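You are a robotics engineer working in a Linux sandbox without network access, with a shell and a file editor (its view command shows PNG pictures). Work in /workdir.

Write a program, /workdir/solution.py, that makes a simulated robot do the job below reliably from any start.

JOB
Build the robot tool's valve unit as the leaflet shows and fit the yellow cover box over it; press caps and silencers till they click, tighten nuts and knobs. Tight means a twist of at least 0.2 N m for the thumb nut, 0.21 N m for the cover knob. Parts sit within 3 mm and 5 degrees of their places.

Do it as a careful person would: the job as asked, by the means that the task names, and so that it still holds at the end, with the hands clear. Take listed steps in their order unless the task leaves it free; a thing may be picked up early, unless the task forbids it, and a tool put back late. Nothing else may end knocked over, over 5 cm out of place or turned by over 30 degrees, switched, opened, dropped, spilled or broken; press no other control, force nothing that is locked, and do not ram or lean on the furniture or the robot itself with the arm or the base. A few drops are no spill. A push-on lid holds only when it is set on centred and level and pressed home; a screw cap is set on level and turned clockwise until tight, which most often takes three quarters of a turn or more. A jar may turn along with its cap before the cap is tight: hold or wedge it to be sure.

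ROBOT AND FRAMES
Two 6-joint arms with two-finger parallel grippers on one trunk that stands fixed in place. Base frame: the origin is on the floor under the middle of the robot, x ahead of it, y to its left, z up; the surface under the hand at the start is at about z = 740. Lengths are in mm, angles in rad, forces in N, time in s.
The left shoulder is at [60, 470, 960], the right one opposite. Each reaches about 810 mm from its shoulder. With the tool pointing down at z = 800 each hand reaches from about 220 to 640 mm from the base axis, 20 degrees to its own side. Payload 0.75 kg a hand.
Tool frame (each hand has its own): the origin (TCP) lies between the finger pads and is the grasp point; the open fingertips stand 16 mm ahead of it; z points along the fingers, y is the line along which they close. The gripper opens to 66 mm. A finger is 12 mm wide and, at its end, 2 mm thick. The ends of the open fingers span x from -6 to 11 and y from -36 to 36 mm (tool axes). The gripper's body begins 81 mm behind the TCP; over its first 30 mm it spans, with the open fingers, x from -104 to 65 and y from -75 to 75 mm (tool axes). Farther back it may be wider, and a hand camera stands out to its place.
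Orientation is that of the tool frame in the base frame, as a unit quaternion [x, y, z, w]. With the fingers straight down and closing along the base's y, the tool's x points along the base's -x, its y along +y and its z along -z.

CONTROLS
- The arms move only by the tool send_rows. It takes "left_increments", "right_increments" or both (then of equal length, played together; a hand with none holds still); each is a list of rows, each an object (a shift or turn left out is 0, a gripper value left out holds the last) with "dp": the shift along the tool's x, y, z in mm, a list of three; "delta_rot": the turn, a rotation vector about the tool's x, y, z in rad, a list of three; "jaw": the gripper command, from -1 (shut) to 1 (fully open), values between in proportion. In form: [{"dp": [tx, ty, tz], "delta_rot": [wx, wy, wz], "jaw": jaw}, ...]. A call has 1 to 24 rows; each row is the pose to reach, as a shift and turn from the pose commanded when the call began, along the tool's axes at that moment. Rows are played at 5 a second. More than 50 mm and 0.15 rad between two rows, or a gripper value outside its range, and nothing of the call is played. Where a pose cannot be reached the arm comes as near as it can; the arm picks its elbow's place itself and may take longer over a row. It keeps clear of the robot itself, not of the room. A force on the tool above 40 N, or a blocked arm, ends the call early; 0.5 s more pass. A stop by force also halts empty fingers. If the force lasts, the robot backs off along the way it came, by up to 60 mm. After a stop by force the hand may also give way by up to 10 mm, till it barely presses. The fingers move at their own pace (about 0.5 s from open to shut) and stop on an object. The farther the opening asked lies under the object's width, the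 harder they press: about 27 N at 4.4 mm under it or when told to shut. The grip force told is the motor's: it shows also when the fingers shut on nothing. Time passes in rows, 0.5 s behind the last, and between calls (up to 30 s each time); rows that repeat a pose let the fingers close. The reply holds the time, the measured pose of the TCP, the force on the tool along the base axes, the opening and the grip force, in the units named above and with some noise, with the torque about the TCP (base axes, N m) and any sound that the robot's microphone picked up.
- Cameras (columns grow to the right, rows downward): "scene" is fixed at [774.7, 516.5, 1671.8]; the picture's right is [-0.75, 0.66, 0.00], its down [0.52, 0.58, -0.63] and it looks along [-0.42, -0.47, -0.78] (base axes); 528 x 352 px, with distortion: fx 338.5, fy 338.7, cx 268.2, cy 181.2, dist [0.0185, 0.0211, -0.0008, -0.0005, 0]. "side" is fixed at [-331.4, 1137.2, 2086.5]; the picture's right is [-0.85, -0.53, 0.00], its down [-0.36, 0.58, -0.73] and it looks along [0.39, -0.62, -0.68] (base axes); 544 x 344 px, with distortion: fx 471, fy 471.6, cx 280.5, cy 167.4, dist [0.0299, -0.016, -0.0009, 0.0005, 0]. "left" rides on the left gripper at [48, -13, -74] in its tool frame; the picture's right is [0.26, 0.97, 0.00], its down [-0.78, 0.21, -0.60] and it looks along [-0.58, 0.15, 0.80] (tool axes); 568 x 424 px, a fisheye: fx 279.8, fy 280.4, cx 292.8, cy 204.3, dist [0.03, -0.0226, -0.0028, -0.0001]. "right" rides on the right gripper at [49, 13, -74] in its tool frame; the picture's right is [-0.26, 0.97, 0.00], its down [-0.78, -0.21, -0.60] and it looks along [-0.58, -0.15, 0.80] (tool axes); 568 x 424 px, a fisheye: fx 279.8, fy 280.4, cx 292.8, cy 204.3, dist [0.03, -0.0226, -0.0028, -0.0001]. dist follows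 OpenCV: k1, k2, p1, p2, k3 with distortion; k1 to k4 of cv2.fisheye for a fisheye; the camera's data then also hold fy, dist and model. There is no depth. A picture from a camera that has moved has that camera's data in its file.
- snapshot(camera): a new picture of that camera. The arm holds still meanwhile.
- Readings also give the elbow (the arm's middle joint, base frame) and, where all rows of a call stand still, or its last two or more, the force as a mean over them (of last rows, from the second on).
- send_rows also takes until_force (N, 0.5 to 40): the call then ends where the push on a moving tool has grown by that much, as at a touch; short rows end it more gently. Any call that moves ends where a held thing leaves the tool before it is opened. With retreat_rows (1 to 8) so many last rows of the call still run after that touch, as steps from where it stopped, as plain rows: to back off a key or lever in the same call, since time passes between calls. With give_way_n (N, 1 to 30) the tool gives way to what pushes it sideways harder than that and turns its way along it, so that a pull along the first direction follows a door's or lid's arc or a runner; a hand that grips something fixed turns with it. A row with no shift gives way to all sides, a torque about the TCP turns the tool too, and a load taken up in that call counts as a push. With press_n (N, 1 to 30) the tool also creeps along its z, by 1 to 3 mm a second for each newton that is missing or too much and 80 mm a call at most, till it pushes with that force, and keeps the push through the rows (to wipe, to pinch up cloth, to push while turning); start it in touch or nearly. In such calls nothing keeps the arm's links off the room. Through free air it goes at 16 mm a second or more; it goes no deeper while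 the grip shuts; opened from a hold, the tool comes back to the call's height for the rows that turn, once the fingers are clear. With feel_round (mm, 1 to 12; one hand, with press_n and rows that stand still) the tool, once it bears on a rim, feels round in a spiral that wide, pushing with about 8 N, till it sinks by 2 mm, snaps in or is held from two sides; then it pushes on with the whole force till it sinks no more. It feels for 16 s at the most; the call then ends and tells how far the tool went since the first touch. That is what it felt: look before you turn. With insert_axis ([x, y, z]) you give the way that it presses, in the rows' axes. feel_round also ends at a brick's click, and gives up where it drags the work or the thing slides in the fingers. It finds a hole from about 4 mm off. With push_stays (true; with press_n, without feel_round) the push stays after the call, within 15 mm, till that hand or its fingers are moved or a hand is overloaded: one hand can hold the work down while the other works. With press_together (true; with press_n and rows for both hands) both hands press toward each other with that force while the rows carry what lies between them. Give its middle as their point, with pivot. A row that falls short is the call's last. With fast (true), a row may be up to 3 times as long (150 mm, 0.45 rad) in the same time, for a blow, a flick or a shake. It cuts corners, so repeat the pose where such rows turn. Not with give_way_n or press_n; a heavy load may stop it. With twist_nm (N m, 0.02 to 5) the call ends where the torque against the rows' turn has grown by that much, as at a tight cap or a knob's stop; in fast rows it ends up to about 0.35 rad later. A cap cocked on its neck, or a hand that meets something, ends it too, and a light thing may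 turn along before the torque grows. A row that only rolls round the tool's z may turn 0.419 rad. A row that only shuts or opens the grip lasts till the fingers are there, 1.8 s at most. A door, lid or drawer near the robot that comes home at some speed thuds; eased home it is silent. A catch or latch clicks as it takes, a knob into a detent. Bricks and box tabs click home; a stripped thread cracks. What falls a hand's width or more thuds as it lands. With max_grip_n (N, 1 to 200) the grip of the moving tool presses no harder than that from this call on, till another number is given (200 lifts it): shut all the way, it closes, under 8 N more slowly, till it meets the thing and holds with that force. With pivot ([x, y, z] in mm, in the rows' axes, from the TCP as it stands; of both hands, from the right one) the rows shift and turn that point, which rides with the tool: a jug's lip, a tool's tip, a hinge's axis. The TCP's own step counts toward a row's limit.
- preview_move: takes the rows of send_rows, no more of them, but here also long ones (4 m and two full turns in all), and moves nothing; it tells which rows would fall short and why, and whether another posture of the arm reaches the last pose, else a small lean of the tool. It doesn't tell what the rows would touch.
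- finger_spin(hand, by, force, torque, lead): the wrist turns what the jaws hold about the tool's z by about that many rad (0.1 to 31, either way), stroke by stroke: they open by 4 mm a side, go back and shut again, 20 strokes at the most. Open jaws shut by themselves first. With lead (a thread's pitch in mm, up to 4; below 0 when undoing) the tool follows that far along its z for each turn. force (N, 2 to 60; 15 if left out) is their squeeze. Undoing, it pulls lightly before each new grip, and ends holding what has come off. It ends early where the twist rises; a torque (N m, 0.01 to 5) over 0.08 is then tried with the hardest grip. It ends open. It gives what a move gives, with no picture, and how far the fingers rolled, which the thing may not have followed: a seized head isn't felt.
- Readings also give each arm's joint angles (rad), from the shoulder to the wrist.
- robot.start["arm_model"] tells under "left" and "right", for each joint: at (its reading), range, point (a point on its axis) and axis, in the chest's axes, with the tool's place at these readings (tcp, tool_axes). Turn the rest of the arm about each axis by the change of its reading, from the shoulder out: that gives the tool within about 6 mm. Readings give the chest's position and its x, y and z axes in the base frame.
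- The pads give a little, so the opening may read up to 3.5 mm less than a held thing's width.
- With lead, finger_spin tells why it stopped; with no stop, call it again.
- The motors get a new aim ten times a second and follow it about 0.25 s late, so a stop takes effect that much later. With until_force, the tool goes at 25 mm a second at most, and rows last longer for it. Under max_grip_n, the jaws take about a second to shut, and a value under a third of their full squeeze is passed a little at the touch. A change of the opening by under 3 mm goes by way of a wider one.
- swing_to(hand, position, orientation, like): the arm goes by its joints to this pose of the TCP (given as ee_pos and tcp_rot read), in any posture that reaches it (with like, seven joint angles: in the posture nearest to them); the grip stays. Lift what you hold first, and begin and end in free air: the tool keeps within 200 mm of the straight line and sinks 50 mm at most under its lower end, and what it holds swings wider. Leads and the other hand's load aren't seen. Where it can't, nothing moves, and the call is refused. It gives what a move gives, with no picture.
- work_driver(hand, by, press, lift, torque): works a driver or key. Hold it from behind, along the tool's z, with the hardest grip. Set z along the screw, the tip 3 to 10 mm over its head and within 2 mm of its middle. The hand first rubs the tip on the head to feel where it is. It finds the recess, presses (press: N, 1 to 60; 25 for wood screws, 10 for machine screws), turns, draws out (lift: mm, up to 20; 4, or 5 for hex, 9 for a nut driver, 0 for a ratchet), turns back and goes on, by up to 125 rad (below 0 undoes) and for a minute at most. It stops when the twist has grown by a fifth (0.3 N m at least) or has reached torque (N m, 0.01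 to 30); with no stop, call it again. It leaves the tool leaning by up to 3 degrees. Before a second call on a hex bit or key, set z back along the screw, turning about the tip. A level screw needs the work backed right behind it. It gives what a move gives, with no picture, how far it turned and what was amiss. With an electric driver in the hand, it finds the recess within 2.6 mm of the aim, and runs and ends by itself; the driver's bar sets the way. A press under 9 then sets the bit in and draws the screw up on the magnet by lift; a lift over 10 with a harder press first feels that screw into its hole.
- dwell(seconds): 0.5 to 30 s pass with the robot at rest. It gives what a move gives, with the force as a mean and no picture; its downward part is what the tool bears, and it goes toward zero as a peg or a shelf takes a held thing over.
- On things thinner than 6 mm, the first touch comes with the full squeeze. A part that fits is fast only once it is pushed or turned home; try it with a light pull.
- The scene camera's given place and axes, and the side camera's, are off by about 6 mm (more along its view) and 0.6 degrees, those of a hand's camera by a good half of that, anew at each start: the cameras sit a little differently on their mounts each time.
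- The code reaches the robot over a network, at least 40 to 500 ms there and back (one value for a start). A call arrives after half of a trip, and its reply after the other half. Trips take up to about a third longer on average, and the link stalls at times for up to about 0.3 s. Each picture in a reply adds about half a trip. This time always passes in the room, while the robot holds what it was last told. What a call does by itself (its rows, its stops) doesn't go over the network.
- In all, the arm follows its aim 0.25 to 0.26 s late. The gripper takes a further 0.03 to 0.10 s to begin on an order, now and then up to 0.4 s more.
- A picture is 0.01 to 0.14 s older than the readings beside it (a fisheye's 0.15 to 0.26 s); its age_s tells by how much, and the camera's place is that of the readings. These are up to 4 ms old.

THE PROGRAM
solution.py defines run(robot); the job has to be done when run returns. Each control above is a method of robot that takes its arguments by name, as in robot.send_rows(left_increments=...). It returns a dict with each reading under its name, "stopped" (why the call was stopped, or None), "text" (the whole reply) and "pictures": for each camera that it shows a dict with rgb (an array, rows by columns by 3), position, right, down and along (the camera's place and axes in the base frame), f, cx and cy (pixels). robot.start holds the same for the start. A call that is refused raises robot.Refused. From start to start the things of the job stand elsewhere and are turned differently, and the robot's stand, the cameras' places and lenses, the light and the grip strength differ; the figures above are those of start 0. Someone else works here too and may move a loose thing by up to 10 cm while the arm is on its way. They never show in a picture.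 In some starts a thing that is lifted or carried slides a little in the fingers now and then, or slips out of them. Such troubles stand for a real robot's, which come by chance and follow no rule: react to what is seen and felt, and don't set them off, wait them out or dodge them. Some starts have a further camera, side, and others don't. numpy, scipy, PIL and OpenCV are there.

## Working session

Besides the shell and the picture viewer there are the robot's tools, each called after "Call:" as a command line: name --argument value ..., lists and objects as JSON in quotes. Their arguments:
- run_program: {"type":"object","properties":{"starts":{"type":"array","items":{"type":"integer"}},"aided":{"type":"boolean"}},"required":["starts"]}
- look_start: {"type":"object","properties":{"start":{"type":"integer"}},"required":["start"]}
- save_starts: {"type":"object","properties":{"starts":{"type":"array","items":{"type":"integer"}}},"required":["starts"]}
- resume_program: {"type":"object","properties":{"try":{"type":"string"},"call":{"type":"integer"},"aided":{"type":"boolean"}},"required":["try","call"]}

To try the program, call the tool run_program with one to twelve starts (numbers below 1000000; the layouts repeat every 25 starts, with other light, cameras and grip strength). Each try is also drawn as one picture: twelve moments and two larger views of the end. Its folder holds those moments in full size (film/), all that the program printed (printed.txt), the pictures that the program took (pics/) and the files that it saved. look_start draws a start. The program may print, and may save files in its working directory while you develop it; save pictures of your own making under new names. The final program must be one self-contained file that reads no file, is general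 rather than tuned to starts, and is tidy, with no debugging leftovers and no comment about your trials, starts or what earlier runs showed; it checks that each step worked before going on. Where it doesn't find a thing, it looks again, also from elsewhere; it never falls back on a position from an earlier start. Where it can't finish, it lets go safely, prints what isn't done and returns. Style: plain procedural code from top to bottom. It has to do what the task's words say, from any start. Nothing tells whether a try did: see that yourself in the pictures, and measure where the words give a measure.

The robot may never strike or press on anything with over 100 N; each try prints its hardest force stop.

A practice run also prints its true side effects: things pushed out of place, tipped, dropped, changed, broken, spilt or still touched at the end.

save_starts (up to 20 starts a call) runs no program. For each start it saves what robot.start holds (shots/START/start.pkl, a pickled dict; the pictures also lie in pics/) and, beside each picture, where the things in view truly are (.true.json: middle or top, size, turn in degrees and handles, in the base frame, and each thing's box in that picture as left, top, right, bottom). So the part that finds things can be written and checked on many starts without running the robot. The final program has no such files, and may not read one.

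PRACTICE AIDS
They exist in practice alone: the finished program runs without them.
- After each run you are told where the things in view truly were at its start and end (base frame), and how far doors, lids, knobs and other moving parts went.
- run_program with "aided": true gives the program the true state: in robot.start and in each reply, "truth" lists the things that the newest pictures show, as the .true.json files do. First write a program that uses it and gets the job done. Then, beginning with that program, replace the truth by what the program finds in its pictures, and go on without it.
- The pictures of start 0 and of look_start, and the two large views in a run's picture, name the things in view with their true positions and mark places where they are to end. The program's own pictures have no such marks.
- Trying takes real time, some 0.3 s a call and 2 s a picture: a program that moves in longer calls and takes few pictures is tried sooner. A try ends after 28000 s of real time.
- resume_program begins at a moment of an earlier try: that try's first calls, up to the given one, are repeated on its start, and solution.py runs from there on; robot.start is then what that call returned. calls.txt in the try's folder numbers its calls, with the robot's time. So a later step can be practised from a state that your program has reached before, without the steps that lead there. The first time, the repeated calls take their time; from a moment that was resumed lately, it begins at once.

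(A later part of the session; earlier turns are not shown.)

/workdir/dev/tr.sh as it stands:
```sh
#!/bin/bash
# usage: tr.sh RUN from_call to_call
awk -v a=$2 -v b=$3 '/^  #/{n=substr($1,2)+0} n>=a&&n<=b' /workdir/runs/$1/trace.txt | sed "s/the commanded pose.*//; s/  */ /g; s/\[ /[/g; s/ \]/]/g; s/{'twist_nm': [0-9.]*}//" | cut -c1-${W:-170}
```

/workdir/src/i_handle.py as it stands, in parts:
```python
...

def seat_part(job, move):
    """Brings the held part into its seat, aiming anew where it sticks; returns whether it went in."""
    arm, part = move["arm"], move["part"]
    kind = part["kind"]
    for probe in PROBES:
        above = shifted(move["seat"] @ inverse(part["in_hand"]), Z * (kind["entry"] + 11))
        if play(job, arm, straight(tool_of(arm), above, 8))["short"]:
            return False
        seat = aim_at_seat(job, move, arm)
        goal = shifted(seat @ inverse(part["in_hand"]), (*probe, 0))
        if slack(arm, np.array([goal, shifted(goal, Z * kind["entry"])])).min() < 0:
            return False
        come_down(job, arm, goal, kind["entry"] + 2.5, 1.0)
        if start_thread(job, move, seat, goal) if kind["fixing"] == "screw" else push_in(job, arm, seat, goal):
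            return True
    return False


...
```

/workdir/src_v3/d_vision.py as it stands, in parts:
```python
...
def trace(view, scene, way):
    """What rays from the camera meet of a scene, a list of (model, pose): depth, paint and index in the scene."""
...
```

```bash
cd /workdir; cat > dev/ov.sh <<'E'
#!/bin/bash
# overview of a run: plans and events
for r in "$@"; do echo "=== $r"; awk '/^  #/{n=substr($1,2)+0} /^== plan/{s=$0; sub(/== plan /,"",s); gsub(/  */," ",s); sub(/\] [0-9.]* [0-9.]* stroke/,"] s",s); gsub(/\. /," ",s); gsub(/\.\]/,"]",s); printf "\n#%d %s", n, s} /LOST|SLIPPED|no route/{printf " %s", $1} /rub_in/{printf " rub"} /stopped in row/&&!/torque grew/{printf " STOP"} /out of reach/{printf " OOR"} /pulled up/{printf " pull%s",$4} /^   stroke/{printf " %s%s",$5,($3=="True"?"T":"")} /^   miss/{printf " m%s",$2} /heard:/{h=$0; sub(/.*heard: */,"",h); printf " <%s>", substr(h,1,12)}' /workdir/runs/$r/trace.txt | grep -i "${G:-.}" | cut -c1-${W:-250}; done
E
chmod +x dev/ov.sh; G=thumb dev/ov.sh 018_start{105,109,110,111,112,117,119,120,121,124}
```

```text
=== 018_start105
#190 thumb nut left cost 1.7 final w 26 tilt 0>0 [274 86 740] [416 126 824] s 300 pull0.5 1.7 2.5 3.3 4.2 4.9
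#250 thumb nut right cost 2.4 final w 26 tilt 0>0 [ 365 -143 740] [416 -26 824] s 315 pull18.7 pull1.5 1.7 2.6 3.5 4.4 5.2 6.1 6.2T 6.2T 5.7 6.2T 6.2T
=== 018_start109
#287 thumb nut right cost 2.3 final w 26 tilt 0>0 [ 336 -306 740] [422 -24 824] s 285 pull4.2 STOP SLIPPED LOST
#314 thumb nut right cost 2.3 final w 26 tilt 0>0 [ 302 -102 740] [422 -24 824] s 285 pull15.8 pull13.4 pull8.4 pull4.6
#373 thumb nut right cost 8.5 REGRIP w 23.2 tilt 1>2 [424 -25 841] [290 -10 740] s 0
#380 thumb nut right cost 2.3 final w 26 tilt 0>0 [290 -10 740] [422 -24 824] s 285 pull2.1 1.6 2.4 3.2 4.0 4.8 4.9
=== 018_start110
#231 thumb nut left cost 1.7 final w 26 tilt 0>0 [281 -50 740] [415 77 824] s 300 pull1.1 1.7 2.5 3.3 4.2 4.9
#285 thumb nut right cost 2.8 final w 26 tilt 0>0 [ 579 -203 740] [415 -75 824] s 300 pull10.3 pull11.0 pull2.4 1.7 2.5 3.3 4.2 5.0 5.8 6.6T 6.6T 5.7 6.1T 6.2T
=== 018_start111
#268 thumb nut right cost 1.8 final w 26 tilt 0>0 [ 565 -284 740] [ 414 -124 824] s 285 pull1.2 1.6 2.4 3.2 4.0 4.8 4.9
#326 thumb nut right cost 2.9 final w 26 tilt 16>16 [ 596 -143 740] [ 414 -276 824] s 300 pull3.5 STOP SLIPPED LOST
=== 018_start112
#206 thumb nut left cost 1.7 final w 26 tilt 0>0 [269 130 740] [412 178 824] s 315 pull0.6 1.7 2.6 3.5 4.4 4.9
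#258 thumb nut left cost 2.0 final w 26 tilt 0>0 [275 -10 740] [412 26 824] s 315 LOST
#266 thumb nut left cost 3.5 final w 26 tilt 8>8 [ 256 -104 740] [412 26 824] s 195 pull0.4 1.1 1.6 2.2 2.7 3.3 3.8 4.3 4.9 5.4 6.0 STOP 6.3 6.4T 6.4T 5.8 6.0T 6.0T
=== 018_start117
#276 thumb nut right cost 8.3 REGRIP w 26 tilt 24>24 [ 608 -139 740] [240 30 740] s 0 STOP <thud> SLIPPED LOST
#292 thumb nut right cost 16.4 REGRIP w 26 tilt 35>35 [588 -16 740] [240 30 740] s 0 LOST
#302 thumb nut right cost 15.9 REGRIP w 26 tilt 40>40 [589 -17 740] [240 30 740] s 0
#320 thumb nut left cost 2.0 final w 26 tilt 0>0 [240 30 740] [412 74 824] s 315 OOR OOR OOR pull0.4 1.7 2.6 3.5 4.4 4.9
=== 018_start119
#162 thumb nut left cost 3.4 final w 26 tilt 24>24 [ 301 -123 740] [415 176 824] s 315 pull1.0 1.7 2.6 3.5 4.4 4.9
#218 thumb nut right cost 6.1 final w 26 tilt 16>16 [510 -85 740] [415 24 824] s 105 pull12.8 pull18.3 pull17.1 pull0.4 0.6 0.9 1.2 1.5 1.7 2.0 2.3 2.6 2.9 3.2 3.5 3.8 4.1 4.4 4.7 5.0 5.2 5.5 5.8 6.1 6.4 6.7 6.8T STOP 7.1 7.2T 7.5 STOP 7.7 STOP 7.9 S
=== 018_start120
#218 thumb nut right cost 7.4 final w 26 tilt 16>16 [ 533 -133 740] [363 76 824] s 90 pull7.3 STOP SLIPPED LOST
#250 thumb nut right cost 7.3 final w 26 tilt 16>16 [ 237 -197 740] [363 76 824] s 90 pull10.0 pull6.2 pull23.4 pull8.3
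#303 thumb nut right cost 7.4 REGRIP w 23.9 tilt 17>17 [363 78 841] [230 80 740] s 0 OOR
#309 thumb nut left cost 2.2 final w 26 tilt 8>8 [230 80 740] [363 76 824] s 315 pull4.7 pull4.7 STOP pull12.9 SLIPPED LOST
=== 018_start121
#188 thumb nut right cost 7.4 REGRIP w 26 tilt 0>0 [ 518 -157 740] [290 -40 740] s 0
#203 thumb nut left cost 2.0 final w 26 tilt 0>0 [290 -40 740] [412 127 824] s 315 pull0.5 1.7 2.6 3.5 4.4 4.9
#255 thumb nut right cost 2.4 final w 26 tilt 0>0 [ 399 -142 740] [412 -25 824] s 315 pull0.3 1.7 2.6 3.5 4.4 5.2 6.1 6.7T 6.8T 5.8 6.0T 6.1T
=== 018_start124
#252 thumb nut left cost 2.3 final w 26 tilt 0>0 [256 -78 740] [417 26 824] s 315 pull0.4 1.7 2.6 3.5 4.4 4.9
#315 thumb nut right cost 2.2 final w 26 tilt 8>8 [ 317 -245 740] [ 417 -126 824] s 315 pull0.3 1.7 2.6 3.5 4.4 5.2 6.1 6.3T 6.3T 5.8 6.1T 6.3T 6.4T 6.5T 6.6T 6.8T 6.9T
```

```bash
cd /workdir; W=165 dev/tr.sh 018_start109 287 332 | sed 's/seat_part/sp/; s/make_move\///'
```

```text
 #287 picture 57 right
 fixture 0.69 285 [-0.17 -0.63 0.5 0.03 0.03 -0.1] [0.37 0.35 0.28 0.12 0.1 0.09]
 fit clamp bar 0.94 114 [0.54 -0.41 0.91 -0.4 -0.4 -0.06] [0.23 1.96 0.91 0.95 3.28 0.13]
CHECKPOINT 287 cpu 81 real 758
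== plan thumb nut right cost 2.3 final w 26 tilt 0>0 [336. -306. 740.] [422. -24. 824.] 42.0 36.0 stroke 285
 #288 t=572 r 20 pick/travel [334.1 -306.8 795.3] off [-1.5 -0.7 0.3] 0.4 deg F [2. 1. 5.] Tz 0.03 w 65.7 g 0.0 
 #289 picture 58 right
 fit thumb nut 0.61 24 [-1.09 -0.52 0.04 -0.01 -0. -0.] [0.41 0.31 1.08 0.4 0.4 0.06]
 support 2.92 2574.0
 #290 t=574 r 5 pick/come_down [333.7 -306.7 781.1] off [-0.8 -0. 0.1] 0.4 deg F [-0. -1. 4.] Tz 0.05 w 41.7 g 0.1 
 #291 t=575 r 4 pick [334.1 -306.1 758.6] off [-0.4 0.5 -1.5] 0.7 deg F [-0. -0. 6.] Tz 0.09 w 41.7 g 0.0 
 #292 t=576 r 1 ke_move/pick/set_fingers [334.6 -306.6 758.3] off [0.1 0.1 -1.8] 0.7 deg F [1. -0. 7.] Tz 0.12 w 24.6 g 22.1 
 #293 t=578 r 3 pick/rise [335.7 -305.5 786.4] off [1.1 1.1 -1.9] 0.5 deg F [-2. 0. -10.] Tz 0.0 w 24.6 g 22.2 
 #294 t=583 r 24 put/travel [433.4 -85.9 926.5] off [11.7 -61.7 52.8] 37.0 deg F [-14. -14. -4.] Tz -0.06 w 24.6 g 22.3 
 #295 t=586 r 10 put/travel [422.4 -24.6 877.7] off [0.7 -0.3 3.9] 0.6 deg F [3. 4. 4.] Tz 0.06 w 24.6 g 21.8 
 #296 t=587 r 2 put/sp [422.5 -24.7 861.2] off [0.8 -0.4 -0.7] 0.2 deg F [3. 3. 5.] Tz 0.06 w 24.6 g 22.2 
 #297 picture 59 right
 fit thumb nut 0.51 23 [-0.01 -0.14 0.15 -0.04 0.13 0.02] [0.58 0.3 0.8 1.17 2.12 1.2]
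 fit thumb nut 0.69 32 [-1.16 0.02 1.45 0.06 2.92 -0.] [0.72 0.34 1.15 1.69 1.89 1.99]
 fixture 0.80 178 [0.21 -0.34 -1.98 0.09 0.09 -0.] [0.32 0.33 0.39 0.1 0.16 0.12]
 #298 t=589 r 4 sp/come_down [424.5 -25. 852.1] off [0.9 -0.6 -0.9] 0.4 deg F [-2. -2. 4.] Tz 0.02 w 24.6 g 22.0 
 #299 t=590 r 4 sp/come_down [423.3 -24.9 850.5] off [-0.3 -0.5 -2.6] 0.2 deg F [15. 16. 9.] Tz 0.07 w 24.6 g 22.6 
 #300 t=592 r 4 sp/come_down [423.3 -23.4 853.3] off [-0.3 1.1 0.3] 0.3 deg F [4. 3. 4.] Tz 0.04 w 24.6 g 22.2 
 #301 t=593 r 4 sp/come_down [423.7 -24.8 850.2] off [0.1 -0.4 -2.9] 0.4 deg F [14. 16. 8.] Tz 0.01 w 24.6 g 21.9 
 #302 t=594 r 4 sp/come_down [423.4 -23.8 850.4] off [-0.2 0.6 -2.7] 0.4 deg F [-15. -18. -1.] Tz -0.04 w 24.6 g 22.7 
 #303 t=596 r 3 start_thread/lower [423.4 -24.7 846.] off [-0.2 -0.3 -1.5] 0.4 deg F [-10. -12. 6.] Tz -0.08 w 23.7 g 21.8 
 left [-0.21 -0.26 3.85]
 #304 t=601 r 24 start_thread/stroke [417.4 -25.5 845.] off [-4.8 -2.9 -1.] 122.1 deg F [-16. -21. 3.] Tz 0.0 w 23.0 g 22.4  
 #305 t=605 r 18 start_thread/stroke [421.1 -21.6 844.4] off [-1.1 1. -1.6] 0.3 deg F [-18. -21. 2.] Tz 0.02 w 23.0 g 22.2  
 #306 t=606 r 3 start_thread/is_fast [421.3 -21.3 848.6] off [0.2 0.3 1.2] 0.3 deg F [-7. -9. -15.] Tz -0.02 w 23.0 g 21.8 
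 pulled up by 4.2
 #307 t=610 r 15 start_thread/turn_back [423.7 -24.5 850.] off [0.1 -0.1 -4.] 1.0 deg F [-19. -23. -6.] Tz -0.1 w 23.0 g 22.2 {'fast': True} 
 #308 t=612 r 2 put/sp [425.6 -22.7 865.7] off [2.1 1.6 2.3] 0.7 deg F [12. 14. 3.] Tz 0.06 w 0.0 g 17.5 stopped in row 2 (right hand): the held thing left th
 SLIPPED
 LOST thumb nut
 #309 t=617 r 24 search/travel [385.9 -50. 992.1] off [1.5 0.7 11.1] 1.0 deg F [15. 18. 4.] Tz 0.01 w 65.8 g 0.1 
 #310 picture 60 right
 #311 t=620 r 7 search/travel [375.1 -22.5 984.4] off [-0.5 1.1 3.5] 0.7 deg F [-15. -21. -8.] Tz 0.01 w 65.8 g 0.2 
 #312 picture 61 right
 #313 t=623 r 12 search/travel [406.8 -69.9 979.6] off [-0.3 -1.9 -1.4] 0.3 deg F [13. 15. 2.] Tz 0.03 w 65.8 g 0.0 
 #314 picture 62 right
== plan thumb nut right cost 2.3 final w 26 tilt 0>0 [302. -102. 740.] [422. -24. 824.] 42.0 36.0 stroke 285
 #315 t=628 r 11 pick/travel [299.5 -101.7 795.] off [-2.8 0.6 0.] 0.3 deg F [2. 2. 5.] Tz -0.02 w 65.8 g 0.1 
 #316 picture 63 right
 fit thumb nut 0.51 24 [-0.36 0.72 -0.01 -0.01 -0. -0.] [0.47 0.43 1.14 0.4 0.4 0.06]
 support 2.93 2583.0
 #317 t=630 r 5 pick/come_down [303.6 -103.3 779.7] off [1.6 -1.7 -1.3] 0.3 deg F [-3. -2. 3.] Tz 0.02 w 41.8 g 0.1 
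 #318 t=631 r 4 pick/come_down [302.9 -97.5 783.] off [0.9 4.1 2.] 0.8 deg F [2. 3. 4.] Tz 0.1 w 41.8 g 0.0 
 #319 t=632 r 4 pick/come_down [302.7 -101.5 780.6] off [0.7 0.1 -0.4] 0.5 deg F [1. 0. 5.] Tz -0.02 w 41.8 g 0.0 
 #320 t=634 r 3 pick [302.4 -102.5 759.3] off [0.4 -0.9 -0.7] 0.4 deg F [-2. -2. 5.] Tz 0.08 w 41.8 g 0.0 
 #321 t=634 r 1 ke_move/pick/set_fingers [303. -101.1 759.2] off [1. 0.4 -0.7] 0.2 deg F [1. 1. 5.] Tz -0.08 w 23.2 g 21.8 
 #322 t=636 r 3 pick/rise [303.8 -101.9 788.5] off [0.8 -0.8 -0.7] 0.2 deg F [-0. 0. -9.] Tz 0.0 w 23.2 g 22.6 
 #323 t=641 r 24 put/travel [405.4 -29.5 917.] off [-16.6 -5.2 42.4] 24.7 deg F [-15. -18. -4.] Tz -0.04 w 23.2 g 21.5 
 #324 t=644 r 8 put/travel [421.5 -26.4 872.7] off [-0.5 -2.2 -1.9] 0.7 deg F [-12. -13. -2.] Tz -0.08 w 23.2 g 22.1 
 #325 t=645 r 2 put/sp [423.7 -22.6 867.3] off [1.7 1.7 4.6] 0.6 deg F [4. 3. 4.] Tz 0.11 w 23.2 g 22.3 
 #326 picture 64 right
 fit thumb nut 0.46 21 [0.14 0.09 0.26 -0.09 0.7 -0.02] [0.43 0.31 0.84 1.14 2.03 1.19]
 fit thumb nut 0.56 28 [-0.9 -0.03 2.85 -0.06 3.01 0.01] [0.65 0.34 1.17 1.7 2.02 1.99]
 fixture 0.78 187 [0.57 -0.38 -1.27 0.08 0.14 -0.03] [0.36 0.35 0.42 0.1 0.17 0.1]
 #327 t=647 r 5 sp/come_down [426. -23.5 863.7] off [2. 1. 7.7] 1.0 deg F [10. 10. 13.] Tz 0.04 w 23.2 g 22.0 
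 #328 t=648 r 4 sp/come_down [425.6 -23.7 863.7] off [1.6 0.8 7.6] 0.6 deg F [10. 11. 16.] Tz 0.08 w 23.2 g 21.9 
 #329 t=650 r 4 sp/come_down [425.2 -23.7 863.7] off [1.3 0.9 7.6] 0.8 deg F [-5. -6. 13.] Tz -0.06 w 23.2 g 22.5 
 #330 t=651 r 4 sp/come_down [425.3 -23.6 863.5] off [1.3 1. 7.4] 1.0 deg F [-3. -4. 15.] Tz -0.02 w 23.2 g 22.1 
 #331 t=652 r 4 sp/come_down [425.4 -23.4 863.2] off [1.4 1.2 7.2] 1.1 deg F [-1. -2. 18.] Tz 0.01 w 23.2 g 21.4 
 #332 t=654 r 7 start_thread/lower [425.8 -23.5 859.5] off [1.8 1. 9.] 1.0 deg F [-14. -15. 19.] Tz -0.02 w 23.2 g 22.3 
 left [1.83 1.05 14.37]
```

```bash
cd /workdir; for r in 105 109 110 111 119 120 121 124 112; do echo "== $r"; awk '/== plan/{p=($3=="thumb"); h=$5} p&&/picture/{pic=$3} p&&/fit thumb/{f=$4" "$6$7" "$8" "$9} p&&/^   fixture/{x=$0; sub(/\] \[.*/,"",x)} p&&/^   left/{l=$0} p&&/pulled/{print h, "pic",pic, f, x, l, "pull",$4}' runs/018_start$r/trace.txt | sed 's/  */ /g'; done
```

```text
== 105
left pic 46 0.55 [-2.120.23 0.87 0.01 fixture 0.77 320 [-0.39 0.83 -0.26 -0.05 0.15 0.08 left [-0.26 -0.51 8.3 ] pull 0.5
right pic 48 0.67 [-0.410.35 2.14 -0.06 fixture 0.82 279 [ 0.3 -0.15 -0.54 -0.07 0.02 -0.02 left [1.11 0.46 6.88] pull 18.7
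right pic 49 0.66 [-0.180.09 -0.24 0.01 fixture 0.75 223 [-0.05 -0.19 -0.61 -0.01 0.02 -0.08 left [-0.03 0.01 7.63] pull 1.5
== 109
right pic 59 0.69 [-1.160.02 1.45 0.06 fixture 0.80 178 [ 0.21 -0.34 -1.98 0.09 0.09 -0. left [-0.21 -0.26 3.85] pull 4.2
right pic 64 0.56 [-0.9-0.03 2.85 -0.06 fixture 0.78 187 [ 0.57 -0.38 -1.27 0.08 0.14 -0.03 left [ 1.83 1.05 14.37] pull 15.8
right pic 65 0.51 [-1.38-0.24 -3.43 -0.01 fixture 0.79 167 [ 0.31 -0.32 1.82 0.22 0.01 0.06 left [ 2.08 1.17 13.97] pull 13.4
right pic 66 0.54 [0.55 0.2 -1.07 fixture 0.77 140 [ 0.26 0.09 -0.76 0.03 0.02 0.02 left [ 2.19 1.62 16.02] pull 8.4
right pic 67 0.60 [-0.250.23 -1.15 -0.01 fixture 0.79 144 [ 0.02 -0.34 -2.08 0.01 0.05 -0.01 left [ 1.84 0.28 17.71] pull 4.6
right pic 70 0.63 [-0.130.15 -0.02 0.03 fixture 0.79 195 [ 0.11 0.06 -1.22 0.09 0.11 0.01 left [ 1.63 1.13 13.18] pull 2.1
== 110
left pic 52 0.52 [-4.710.29 0.09 0.06 fixture 0.69 286 [ 0.19 -0.09 -0.05 0.05 0.07 0.11 left [-0.61 0.19 5.62] pull 1.1
right pic 54 0.74 [-0.72-0.4 -0.88 0.08 fixture 0.81 203 [-0.17 -0.06 -0.78 0.09 0.11 -0.01 left [0.85 0.32 5.81] pull 10.3
right pic 55 0.58 [-0.910.11 -1.04 0.1 fixture 0.81 195 [-0.19 0.51 0.09 0.13 0.14 0.05 left [0.15 0.44 5.75] pull 11.0
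right pic 56 0.62 [-1.16-0.19 -0.11 0.13 fixture 0.80 179 [-0.2 -0.26 -0.17 0.05 0.07 0.01 left [ 0.36 -0.64 6.55] pull 2.4
== 111
right pic 49 0.64 [-2.460.04 3.41 -0.08 fixture 0.74 195 [-0.42 -0.54 -0.1 -0.05 -0.01 -0.16 left [-0.68 -0.31 4.78] pull 1.2
right pic 51 0.69 [-0.940.21 2.95 -0.25 fixture 0.82 187 [-0.23 -0.55 -0.59 0.13 0.05 0.01 left [-0.2 -0.25 3.69] pull 3.5
== 119
left pic 42 0.58 [1.86 -0.04 0.17 fixture 0.82 415 [ 0.44 0.04 -0.37 0.17 0.21 0.14 left [-1.02 0.37 5.37] pull 1.0
right pic 44 0.61 [-0.32-0.22 -0.23 0.03 fixture 0.60 302 [ 0.42 -0.45 0.06 0.06 0.08 -0. left [0.61 0.14 8.29] pull 12.8
right pic 45 0.57 [0.18 -0.13 -1.19 fixture 0.60 300 [ 0.38 -0.68 -0.23 0.03 0.08 -0.03 left [-1.65 0.77 8.66] pull 18.3
right pic 46 0.65 [-0.13-0.35 -0.33 0.04 fixture 0.61 305 [ 0.33 -0.08 0.02 0.05 0.01 0.01 left [-0.17 -0.47 8.16] pull 17.1
right pic 47 0.67 [-0.29-0.34 -0.31 0.09 fixture 0.59 302 [ 0.52 -0.57 0.2 0.07 0.07 -0.02 left [0.3 0.16 7.98] pull 0.4
== 120
right pic 50 0.86 [-0.140.19 2.41 -0.26 fixture 0.75 312 [ 0.39 0.58 -0.76 -0.05 0.07 0.1 left [ 0.16 -1.55 5.3 ] pull 7.3
right pic 56 0.74 [-1.370.1 2.15 -0.02 fixture 0.72 296 [ 0.41 0.49 0.06 -0.06 0.06 0.1 left [ 0.72 2.18 18.34] pull 10.0
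right pic 57 0.77 [-0.24-0.06 -0.37 -0.04 fixture 0.73 295 [ 0.19 0.7 0.18 -0.1 0.09 0.11 left [ 0.08 2.43 16.96] pull 6.2
right pic 58 0.69 [-0.59-0.12 -0.65 0.06 fixture 0.71 291 [ 0.51 0.62 0.19 -0.14 -0.04 0.12 left [ 0.43 1.74 16.94] pull 23.4
right pic 59 0.72 [-0.62-0.14 -0.76 -0.02 fixture 0.71 291 [0.74 0.97 0.03 0.03 0.04 0.1 left [ 0.22 1.82 16.54] pull 8.3
left pic 62 0.57 [-1.430.13 -0.66 -0.06 fixture 0.81 331 [-0.16 -0.36 0.32 -0.09 -0.01 -0.05 left [ 0.54 -1.24 14.94] pull 4.7
left pic 63 0.56 [-3.010.31 -3.89 -0.03 fixture 0.78 309 [-0.01 -0.13 0.03 -0.14 0.04 -0.13 left [ 1.32 -4.75 9.12] pull 4.7
left pic 64 0.21 [-3.660.06 -2.34 0.02 fixture 0.76 298 [-2.16 1.74 -0.01 0.15 0.25 0.22 left [-0.84 -4.16 17.39] pull 12.9
== 121
left pic 44 0.65 [0.62 -0.05 1.36 fixture 0.75 287 [-0.13 0.15 -0.23 -0. 0.02 0.04 left [0.18 1.14 4.26] pull 0.5
right pic 46 0.57 [-2.28-0.24 -0.02 -0.09 fixture 0.77 259 [-0.24 -0.86 -1.39 0.03 0. -0.04 left [ 0.54 -0.75 9.7 ] pull 0.3
== 124
left pic 48 0.64 [-1.220.27 0.83 0.23 fixture 0.77 297 [ 0.59 -0.19 -0.08 -0.06 -0.08 0.14 left [ 1.17 -0.93 7.92] pull 0.4
right pic 50 0.60 [-0.61-0.01 1.12 -0.17 fixture 0.78 296 [-0.45 -0.53 -1.2 0.07 0.21 0.11 left [-0.63 0.8 6.82] pull 0.3
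== 112
left pic 46 0.68 [-1.440.09 0.99 0.03 fixture 0.77 320 [ 0.49 0.24 -0.51 -0.01 0.16 0.15 left [-1.21 0.54 4.88] pull 0.6
left pic 52 0.73 [-3.740.18 1.91 -0.16 fixture 0.85 425 [-0.45 -0.32 -0.77 0.04 -0.01 0.13 left [ 0.9 -0.47 8.25] pull 0.4
```

```bash
cd /workdir; for r in 016_start{100,101,102,103,106,107} 018_start{105,109,110,111,112,117,119,120,121,124}; do awk -v r=$r '/\/is_fast/{l=$0; sub(/.*off/,"",l); sub(/Tz/,"",l); pl=prev; sub(/.*off/,"",pl); n=$1} /pulled/{print substr(r,10), n, "pull",$4, "|", substr(pl,1,44), "|", substr(l,1,62)} /^  #/{prev=$0}' runs/$r/trace.txt | sed 's/  */ /g; s/\. / /g; s/\[ /[/g'; done; W=150 dev/tr.sh 018_start120 226 245
```

```text
100 #255 pull 1.4 | [-0.4 0.9 -1.1] 0.7 deg F [-10 15 4.] | [-0.3 0.2 -1.6] 0.2 deg F [-6 9 -20.] -0.02 w 24.3 g 3
101 #198 pull 0.1 | [-0.9 -0.8 -0.7] 0.6 deg F [-11 8 3.] | [-0.3 -0.1 -2.9] 0.4 deg F [2 -2 -20.] -0.02 w 22.9 g 3
101 #287 pull 10.2 | [-21.7 0.1 -11.9] 175.6 deg F [-1 0 1 | [1.4 -1.6 7.2] 1.0 deg F [1 -1 -7.] 0.0 w 19.8 g 32.8 
101 #298 pull 3.8 | [8.1 10 1 ] 31.3 deg F [4 -5 1.] T | [0.8 0.1 0.8] 1.3 deg F [6 -7 -10.] 0.13 w 19.9 g 32.7 
102 #216 pull 0.6 | [0.5 -1.5 -1 ] 0.3 deg F [8 -13 -3.] | [-0.7 0.2 -2.4] 0.3 deg F [-2 2 -20.] -0.08 w 23.0 g 3
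102 #357 pull 4.6 | [-7.1 3.3 -7 ] 1.2 deg F [-12 -18 2.] | [0.8 0.5 1.6] 0.3 deg F [0 2 -7.] 0.03 w 23.0 g 32.2 
102 #368 pull 0.2 | [2.8 -15.7 -3.1] 160.3 deg F [7 10 3 | [-0.3 0 -2.8] 0.3 deg F [-6 -8 -20.] 0.08 w 22.2 g 32
102 #554 pull 0.5 | [0.6 -1.3 -1 ] 0.5 deg F [7 -7 -4.] Tz | [-0.4 0 -2.5] 0.1 deg F [-9 7 -24.] 0.02 w 27.1 g 31
102 #630 pull 0.2 | [0.2 -0.3 -1 ] 0.5 deg F [-6 -8 3.] Tz | [-0.4 0.1 -2.8] 0.4 deg F [18 21 -12.] 0.0 w 27.0 g 32.
103 #306 pull 1.0 | [-1 0.3 -3.9] 0.6 deg F [9 -13 -2.] | [-0.4 0.6 -2 ] 0.3 deg F [-3 5 -18.] -0.02 w 22.9 g 3
106 #231 pull 0.8 | [0.8 -1.3 -1.1] 0.2 deg F [-11 8 4.] | [-0.3 0 -2.2] 0.5 deg F [-10 8 -19.] 0.06 w 23.1 g 26
106 #320 pull 9.4 | [-1 3.1 -10.4] 35.9 deg F [14 -13 | [2.4 0.9 6.4] 1.0 deg F [8 -7 -8.] 0.37 w 24.6 g 27.2 
106 #327 pull 10.6 | [-2.1 1.3 -7.3] 42.8 deg F [12 -12 2 | [3.3 0.7 7.6] 1.6 deg F [3 -3 -6.] 0.38 w 22.3 g 26.8 
106 #339 pull 7.1 | [1.1 -1.6 0.6] 2.4 deg F [4 -3 7.] Tz | [-0.2 0.1 4.1] 0.3 deg F [-24 21 -16.] 0.07 w 23.3 g 27
106 #351 pull 0.2 | [3.2 0 -0.6] 1.5 deg F [-11 9 2.] | [-0 0.1 -2.8] 0.2 deg F [18 -18 -16.] -0.01 w 23.3 g 2
107 #383 pull 0.7 | [-0.5 -0.3 -3.8] 0.3 deg F [2 3 -9.] Tz | [0.2 -0.2 -2.3] 0.1 deg F [-3 -4 -18.] -0.05 w 23.2 g 2
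107 #493 pull 5.2 | [-4.9 9.2 -5 ] 1.9 deg F [13 14 -12.] | [3 2.9 2.2] 0.6 deg F [1 1 -8.] 0.01 w 23.2 g 27.1 
107 #505 pull 1.3 | [-1.7 -2.1 -2.7] 0.8 deg F [10 7 -2.] Tz | [-0.4 -0.3 -1.7] 0.2 deg F [-1 -1 -20.] -0.05 w 23.2 g 2
105 #210 pull 0.5 | [1.5 -0.8 -3.6] 0.3 deg F [-8 8 1.] Tz | [0.1 0 -2.5] 0.3 deg F [-13 12 -19.] 0.0 w 23.2 g 32.
105 #273 pull 18.7 | [0.7 -1.6 -1.4] 0.4 deg F [-16 -19 -1.] | [2.7 2.9 15.7] 1.3 deg F [18 21 -2.] 0.03 w 24.9 g 33.2 
105 #285 pull 1.5 | [0.7 -2.1 -3.9] 0.7 deg F [-8 -10 -2.] | [0.1 -0.5 -1.5] 0.3 deg F [1 1 -22.] -0.06 w 23.1 g 3
105 #591 pull 0.1 | [0.6 0.1 -1 ] 0.4 deg F [14 -12 2.] | [-0.4 -0 -2.9] 0.2 deg F [9 -7 -15.] 0.0 w 29.4 g 32.
105 #661 pull -0.0 | [2.1 -2.1 -2 ] 0.3 deg F [-12 -14 -2.] | [0.2 -0.1 -3 ] 0.5 deg F [10 12 -16.] -0.04 w 27.4 g 2
109 #306 pull 4.2 | [-1.1 1 -1.6] 0.3 deg F [-18 -21 2.] | [0.2 0.3 1.2] 0.3 deg F [-7 -9 -15.] -0.02 w 23.0 g 21.8
109 #335 pull 15.8 | [1 -0.5 -0.6] 0.3 deg F [-14 -19 9.] | [3.8 4.5 12.8] 1.4 deg F [-10 -12 -5.] -0.05 w 22.9 g 2
109 #347 pull 13.4 | [-0.1 -1.5 -0.3] 0.6 deg F [-17 -20 3.] | [0.6 2.3 10.4] 1.4 deg F [12 15 -5.] 0.04 w 22.9 g 21.6 
109 #359 pull 8.4 | [0.1 -0.4 -0.1] 0.8 deg F [-16 -18 6.] | [0.5 2.4 5.4] 1.1 deg F [6 7 -6.] -0.04 w 23.0 g 22.4 
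109 #371 pull 4.6 | [-0.1 0.8 -0.3] 0.3 deg F [-3 -3 11.] Tz | [-0 0.6 1.6] 0.4 deg F [4 4 -7.] -0.02 w 23.3 g 21.9
109 #403 pull 2.1 | [-1 -1.8 -0.7] 0.1 deg F [-10 -12 2.] | [0.8 1.1 -0.9] 0.5 deg F [10 12 -5.] 0.01 w 23.1 g 22.3 
110 #248 pull 1.1 | [-1.1 -0.2 -1 ] 0.5 deg F [-5 6 6.] Tz | [-0.2 -0.2 -1.9] 0.2 deg F [6 -6 -17.] -0.05 w 23.0 g 3
110 #304 pull 10.3 | [-1.4 0.2 -1.5] 0.3 deg F [-4 -4 5.] Tz | [2.1 1.9 7.3] 0.9 deg F [5 6 -6.] -0.01 w 22.9 g 33.5 
110 #312 pull 11.0 | [-1.3 -0.2 -1.7] 0.5 deg F [-12 -13 3.] | [2.7 2.7 8 ] 1.2 deg F [2 2 -9.] -0.02 w 22.9 g 33.3 
110 #321 pull 2.4 | [-1.6 -0.3 -2.8] 0.9 deg F [11 11 -3.] Tz | [-0.4 -0.5 -0.6] 0.4 deg F [-7 -8 -20.] -0.02 w 22.9 g 3
111 #285 pull 1.2 | [0.9 -1 -2.9] 0.2 deg F [14 11 -1.] Tz | [-0.2 -0 -1.8] 0.1 deg F [-5 -6 -20.] 0.02 w 23.3 g 26
111 #346 pull 3.5 | [1.8 0.8 -0.8] 0.4 deg F [-10 -7 2.] | [0.2 0.6 0.5] 0.7 deg F [-11 -8 -19.] -0.01 w 23.2 g 27.0
112 #222 pull 0.6 | [-0.5 -0.1 -1.1] 0.6 deg F [-11 9 4.] | [-0.2 -0.2 -2.4] 0.3 deg F [-4 3 -19.] 0.02 w 23.2 g 32
112 #282 pull 0.4 | [-12.2 -0.8 -13.2] 2.4 deg F [-5 2 11.] | [-1.1 -0.1 -2.6] 0.2 deg F [9 -9 -18.] -0.1 w 21.9 g 32
117 #342 pull 0.4 | [-0.6 -0.6 -0.8] 0.4 deg F [11 -13 -2.] | [-0.5 0.2 -2.6] 0.1 deg F [1 -2 -18.] -0.05 w 23.1 g 1
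119 #180 pull 1.0 | [-1.6 -0.3 -1.2] 0.4 deg F [7 -9 -3.] Tz | [-0.7 -0.1 -2 ] 0.5 deg F [1 0 -21.] -0.19 w 23.2 g 2
119 #239 pull 12.8 | [0.4 -1.2 0.4] 0.2 deg F [-12 -18 4.] | [3.8 3 9.8] 1.1 deg F [2 4 -8.] -0.01 w 23.1 g 22.9 
119 #247 pull 18.3 | [-2.2 0.6 -0 ] 0.5 deg F [-10 -19 2.] | [2.7 4.2 15.3] 1.7 deg F [9 14 -5.] 0.02 w 23.1 g 22.4 
119 #258 pull 17.1 | [-0.4 0.5 -2.6] 0.3 deg F [-8 -16 -2.] | [3.6 4.7 14.1] 1.7 deg F [16 25 -2.] -0.1 w 23.1 g 22.6 
119 #268 pull 0.4 | [-0.3 0.8 -2.7] 0.6 deg F [-9 -17 -1.] | [-0 -0.3 -2.6] 0.2 deg F [-1 -4 -22.] 0.08 w 23.1 g 22
120 #240 pull 7.3 | [0.1 -1.1 -0.3] 0.7 deg F [-6 -14 3.] | [0 0.3 4.3] 0.2 deg F [-9 -20 -15.] 0.06 w 23.1 g 23.6 
120 #268 pull 10.0 | [3.5 -0.5 0.2] 0.7 deg F [-6 -17 8.] | [1.9 2.1 7 ] 0.9 deg F [5 12 -4.] -0.06 w 23.0 g 24.1 
120 #279 pull 6.2 | [2.4 2.3 0.1] 0.8 deg F [-5 -14 7.] Tz | [1.9 2.6 3.2] 0.8 deg F [1 3 -7.] 0.02 w 23.1 g 24.1 
120 #290 pull 23.4 | [2.1 1.5 0.3] 0.8 deg F [-5 -15 7.] Tz | [2.7 6 20.4] 1.9 deg F [-7 -18 -4.] 0.07 w 23.4 g 23
120 #301 pull 8.3 | [2.2 0.4 0.3] 0.4 deg F [-6 -16 7.] Tz | [0 3.3 5.3] 0.8 deg F [0 2 -7.] 0.08 w 23.4 g 23.6 
120 #331 pull 4.7 | [-0.8 -0 -0.5] 0.2 deg F [5 -7 6.] Tz | [2.7 -1.9 1.7] 0.5 deg F [0 -2 -7.] -0.06 w 23.1 g 20.6
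120 #343 pull 4.7 | [4.9 -3.1 -1 ] 1.0 deg F [14 -21 1.] | [2.1 -2.3 1.7] 0.5 deg F [1 -2 -8.] -0.01 w 20.5 g 22.6
120 #355 pull 12.9 | [1.5 1.1 0.6] 0.7 deg F [9 -12 -0.] Tz | [2.6 -3.5 9.9] 1.4 deg F [2 -2 -6.] -0.08 w 20.6 g 23.3
121 #222 pull 0.5 | [0.2 1 -1 ] 0.8 deg F [-6 6 6.] Tz | [-0.3 0.1 -2.5] 0.2 deg F [-7 8 -20.] -0.01 w 23.2 g 3
121 #274 pull 0.3 | [2.1 2.4 -3.4] 0.3 deg F [12 15 6.] Tz | [-0.4 0.1 -2.7] 0.0 deg F [2 3 -19.] -0.04 w 23.2 g 3
124 #273 pull 0.4 | [-1.9 0.5 -3.4] 0.5 deg F [-2 3 2.] Tz | [-0.2 0.1 -2.6] 0.2 deg F [2 -3 -21.] 0.03 w 23.3 g 24
124 #333 pull 0.3 | [-0.6 0.4 -1.1] 0.6 deg F [12 10 -0.] Tz | [-0.2 -0 -2.7] 0.1 deg F [2 2 -21.] 0.0 w 23.1 g 25.
124 #614 pull 0.3 | [-1.8 0.5 0.4] 0.5 deg F [-12 -17 0.] | [-0.1 -0.3 -2.7] 0.4 deg F [5 6 -19.] 0.01 w 27.2 g 25
124 #883 pull 1.8 | [-0.5 2.7 -2.2] 0.8 deg F [18 14 -1.] Tz | [-0.3 -0.1 -1.2] 0.5 deg F [-7 -6 -23.] -0.04 w 27.5 g 2
 #226 t=445 r 4 make_move/pick [528.6 -137. 759.1] off [-2.3 -2.4 -2.3] 0.9 deg F [-4. -3. 5.] Tz -0.08 w 42.0 g 0.1 
 #227 t=446 r 1 make_move/pick [530. -134.6 759.7] off [-0.9 -0.1 -1.7] 0.5 deg F [4. 3. -7.] Tz -0.01 w 42.0 g 0.0 
 #228 t=447 r 1 ke_move/pick/set_fingers [530.9 -134.2 761.1] off [0. 0.3 -0.3] 0.7 deg F [1. 0. -2.] Tz -0.04 w 25.1 g 23.7 
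 #229 t=448 r 3 pick/rise [530.2 -134.5 787.2] off [-0.8 -0.3 -4.] 0.3 deg F [1. 2. -9.] Tz 0.04 w 25.1 g 23.7 
 #230 t=454 r 23 put/travel [363.6 73.2 873.6] off [-0.5 0.5 -1.6] 0.3 deg F [0. 1. 0.] Tz -0.02 w 25.1 g 23.9 
 #231 t=454 r 2 put/seat_part [365.7 70.4 863.4] off [1.6 -2.3 0.1] 0.4 deg F [2. 3. 4.] Tz 0.04 w 25.1 g 24.1 
 #232 picture 50 right
 fit thumb nut 0.54 26 [0.46 0.07 0.37 0.13 -0.12 -0.05] [0.43 0.24 0.98 1.1 1.92 1.18]
 fit thumb nut 0.86 39 [-0.14 0.19 2.41 -0.26 1.78 0.02] [0.76 0.34 1.31 1.5 1.61 1.94]
 fixture 0.75 312 [0.39 0.58 -0.76 -0.05 0.07 0.1] [0.31 0.39 0.27 0.13 0.08 0.09]
 #233 t=456 r 4 seat_part/come_down [364.3 71.4 852.5] off [-0.4 -0.7 -3.7] 0.4 deg F [7. 12. 4.] Tz 0.03 w 25.1 g 24.2 
 #234 t=458 r 4 seat_part/come_down [364.1 70.9 854.7] off [-0.6 -1.2 -1.5] 0.6 deg F [-5. -7. 0.] Tz -0.04 w 24.4 g 23.7 
 #235 t=459 r 4 seat_part/come_down [363.1 72. 855.2] off [-1.7 -0.1 -1.] 0.3 deg F [2. 5. 3.] Tz 0.05 w 24.4 g 24.1 
 #236 t=460 r 4 seat_part/come_down [365.8 70.4 856.4] off [1.1 -1.7 0.2] 0.4 deg F [-12. -18. -0.] Tz -0.06 w 24.4 g 23.8 
 #237 t=462 r 4 seat_part/come_down [364. 71.2 852.] off [-0.7 -0.9 -4.3] 0.4 deg F [8. 14. 1.] Tz 0.07 w 24.3 g 24.1 
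 #238 t=463 r 3 start_thread/lower [364.9 70.5 850.6] off [0.2 -1.6 -0.1] 0.6 deg F [-12. -16. 4.] Tz -0.06 w 23.3 g 24.3 
 left [0.16 -1.55 5.3]
 #239 t=467 r 14 start_thread/stroke [358.5 74.3 850.3] off [0.1 -1.1 -0.3] 0.7 deg F [-6. -14. 3.] Tz 0.05 w 23.3 g 24.1  
 #240 t=468 r 3 start_thread/is_fast [358.5 74.6 857.7] off [0. 0.3 4.3] 0.2 deg F [-9. -20. -15.] Tz 0.06 w 23.1 g 23.6 
 pulled up by 7.3
 #241 t=470 r 6 start_thread/turn_back [364.2 70.9 858.] off [-0.5 -1.1 -0.6] 0.5 deg F [-17. -24. -2.] Tz -0.09 w 23.0 g 24.3 {'fast': True} 
 #242 t=471 r 1 put/seat_part [364.7 70.7 859.8] off [0.1 -0.9 -5.7] 0.9 deg F [-9. -13. -8.] Tz -0.02 w 23.3 g 23.6 
 #243 picture 51 right
 fit thumb nut 0.13 6 [0. 0.05 0.02 0. 0.02 -0.01] [0.53 0.54 1.04 1.19 2.87 1.19]
 fit thumb nut 0.56 21 [2.24 0.1 5.17 -0.11 4.79 0.] [1.23 0.47 2.6 1.66 3.02 1.94]
 fixture 0.71 295 [0.7 1.17 4.79 0.19 0.09 -0.13] [0.34 0.39 0.28 0.13 0.09 0.09]
 #244 t=472 r 5 seat_part/come_down [366.1 73.1 870.3] off [0.5 0.9 2.6] 4.5 deg F [-11. -15. -2.] Tz -0.03 w 0.0 g 18.1 stopped in row 1 (right hand)
 SLIPPED
 LOST thumb nut
 #245 t=475 r 10 search/travel [321.3 22.3 993.6] off [0.7 -0.2 13.] 1.5 deg F [2. 2. -6.] Tz 0.09 w 66.2 g 0.0 
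```

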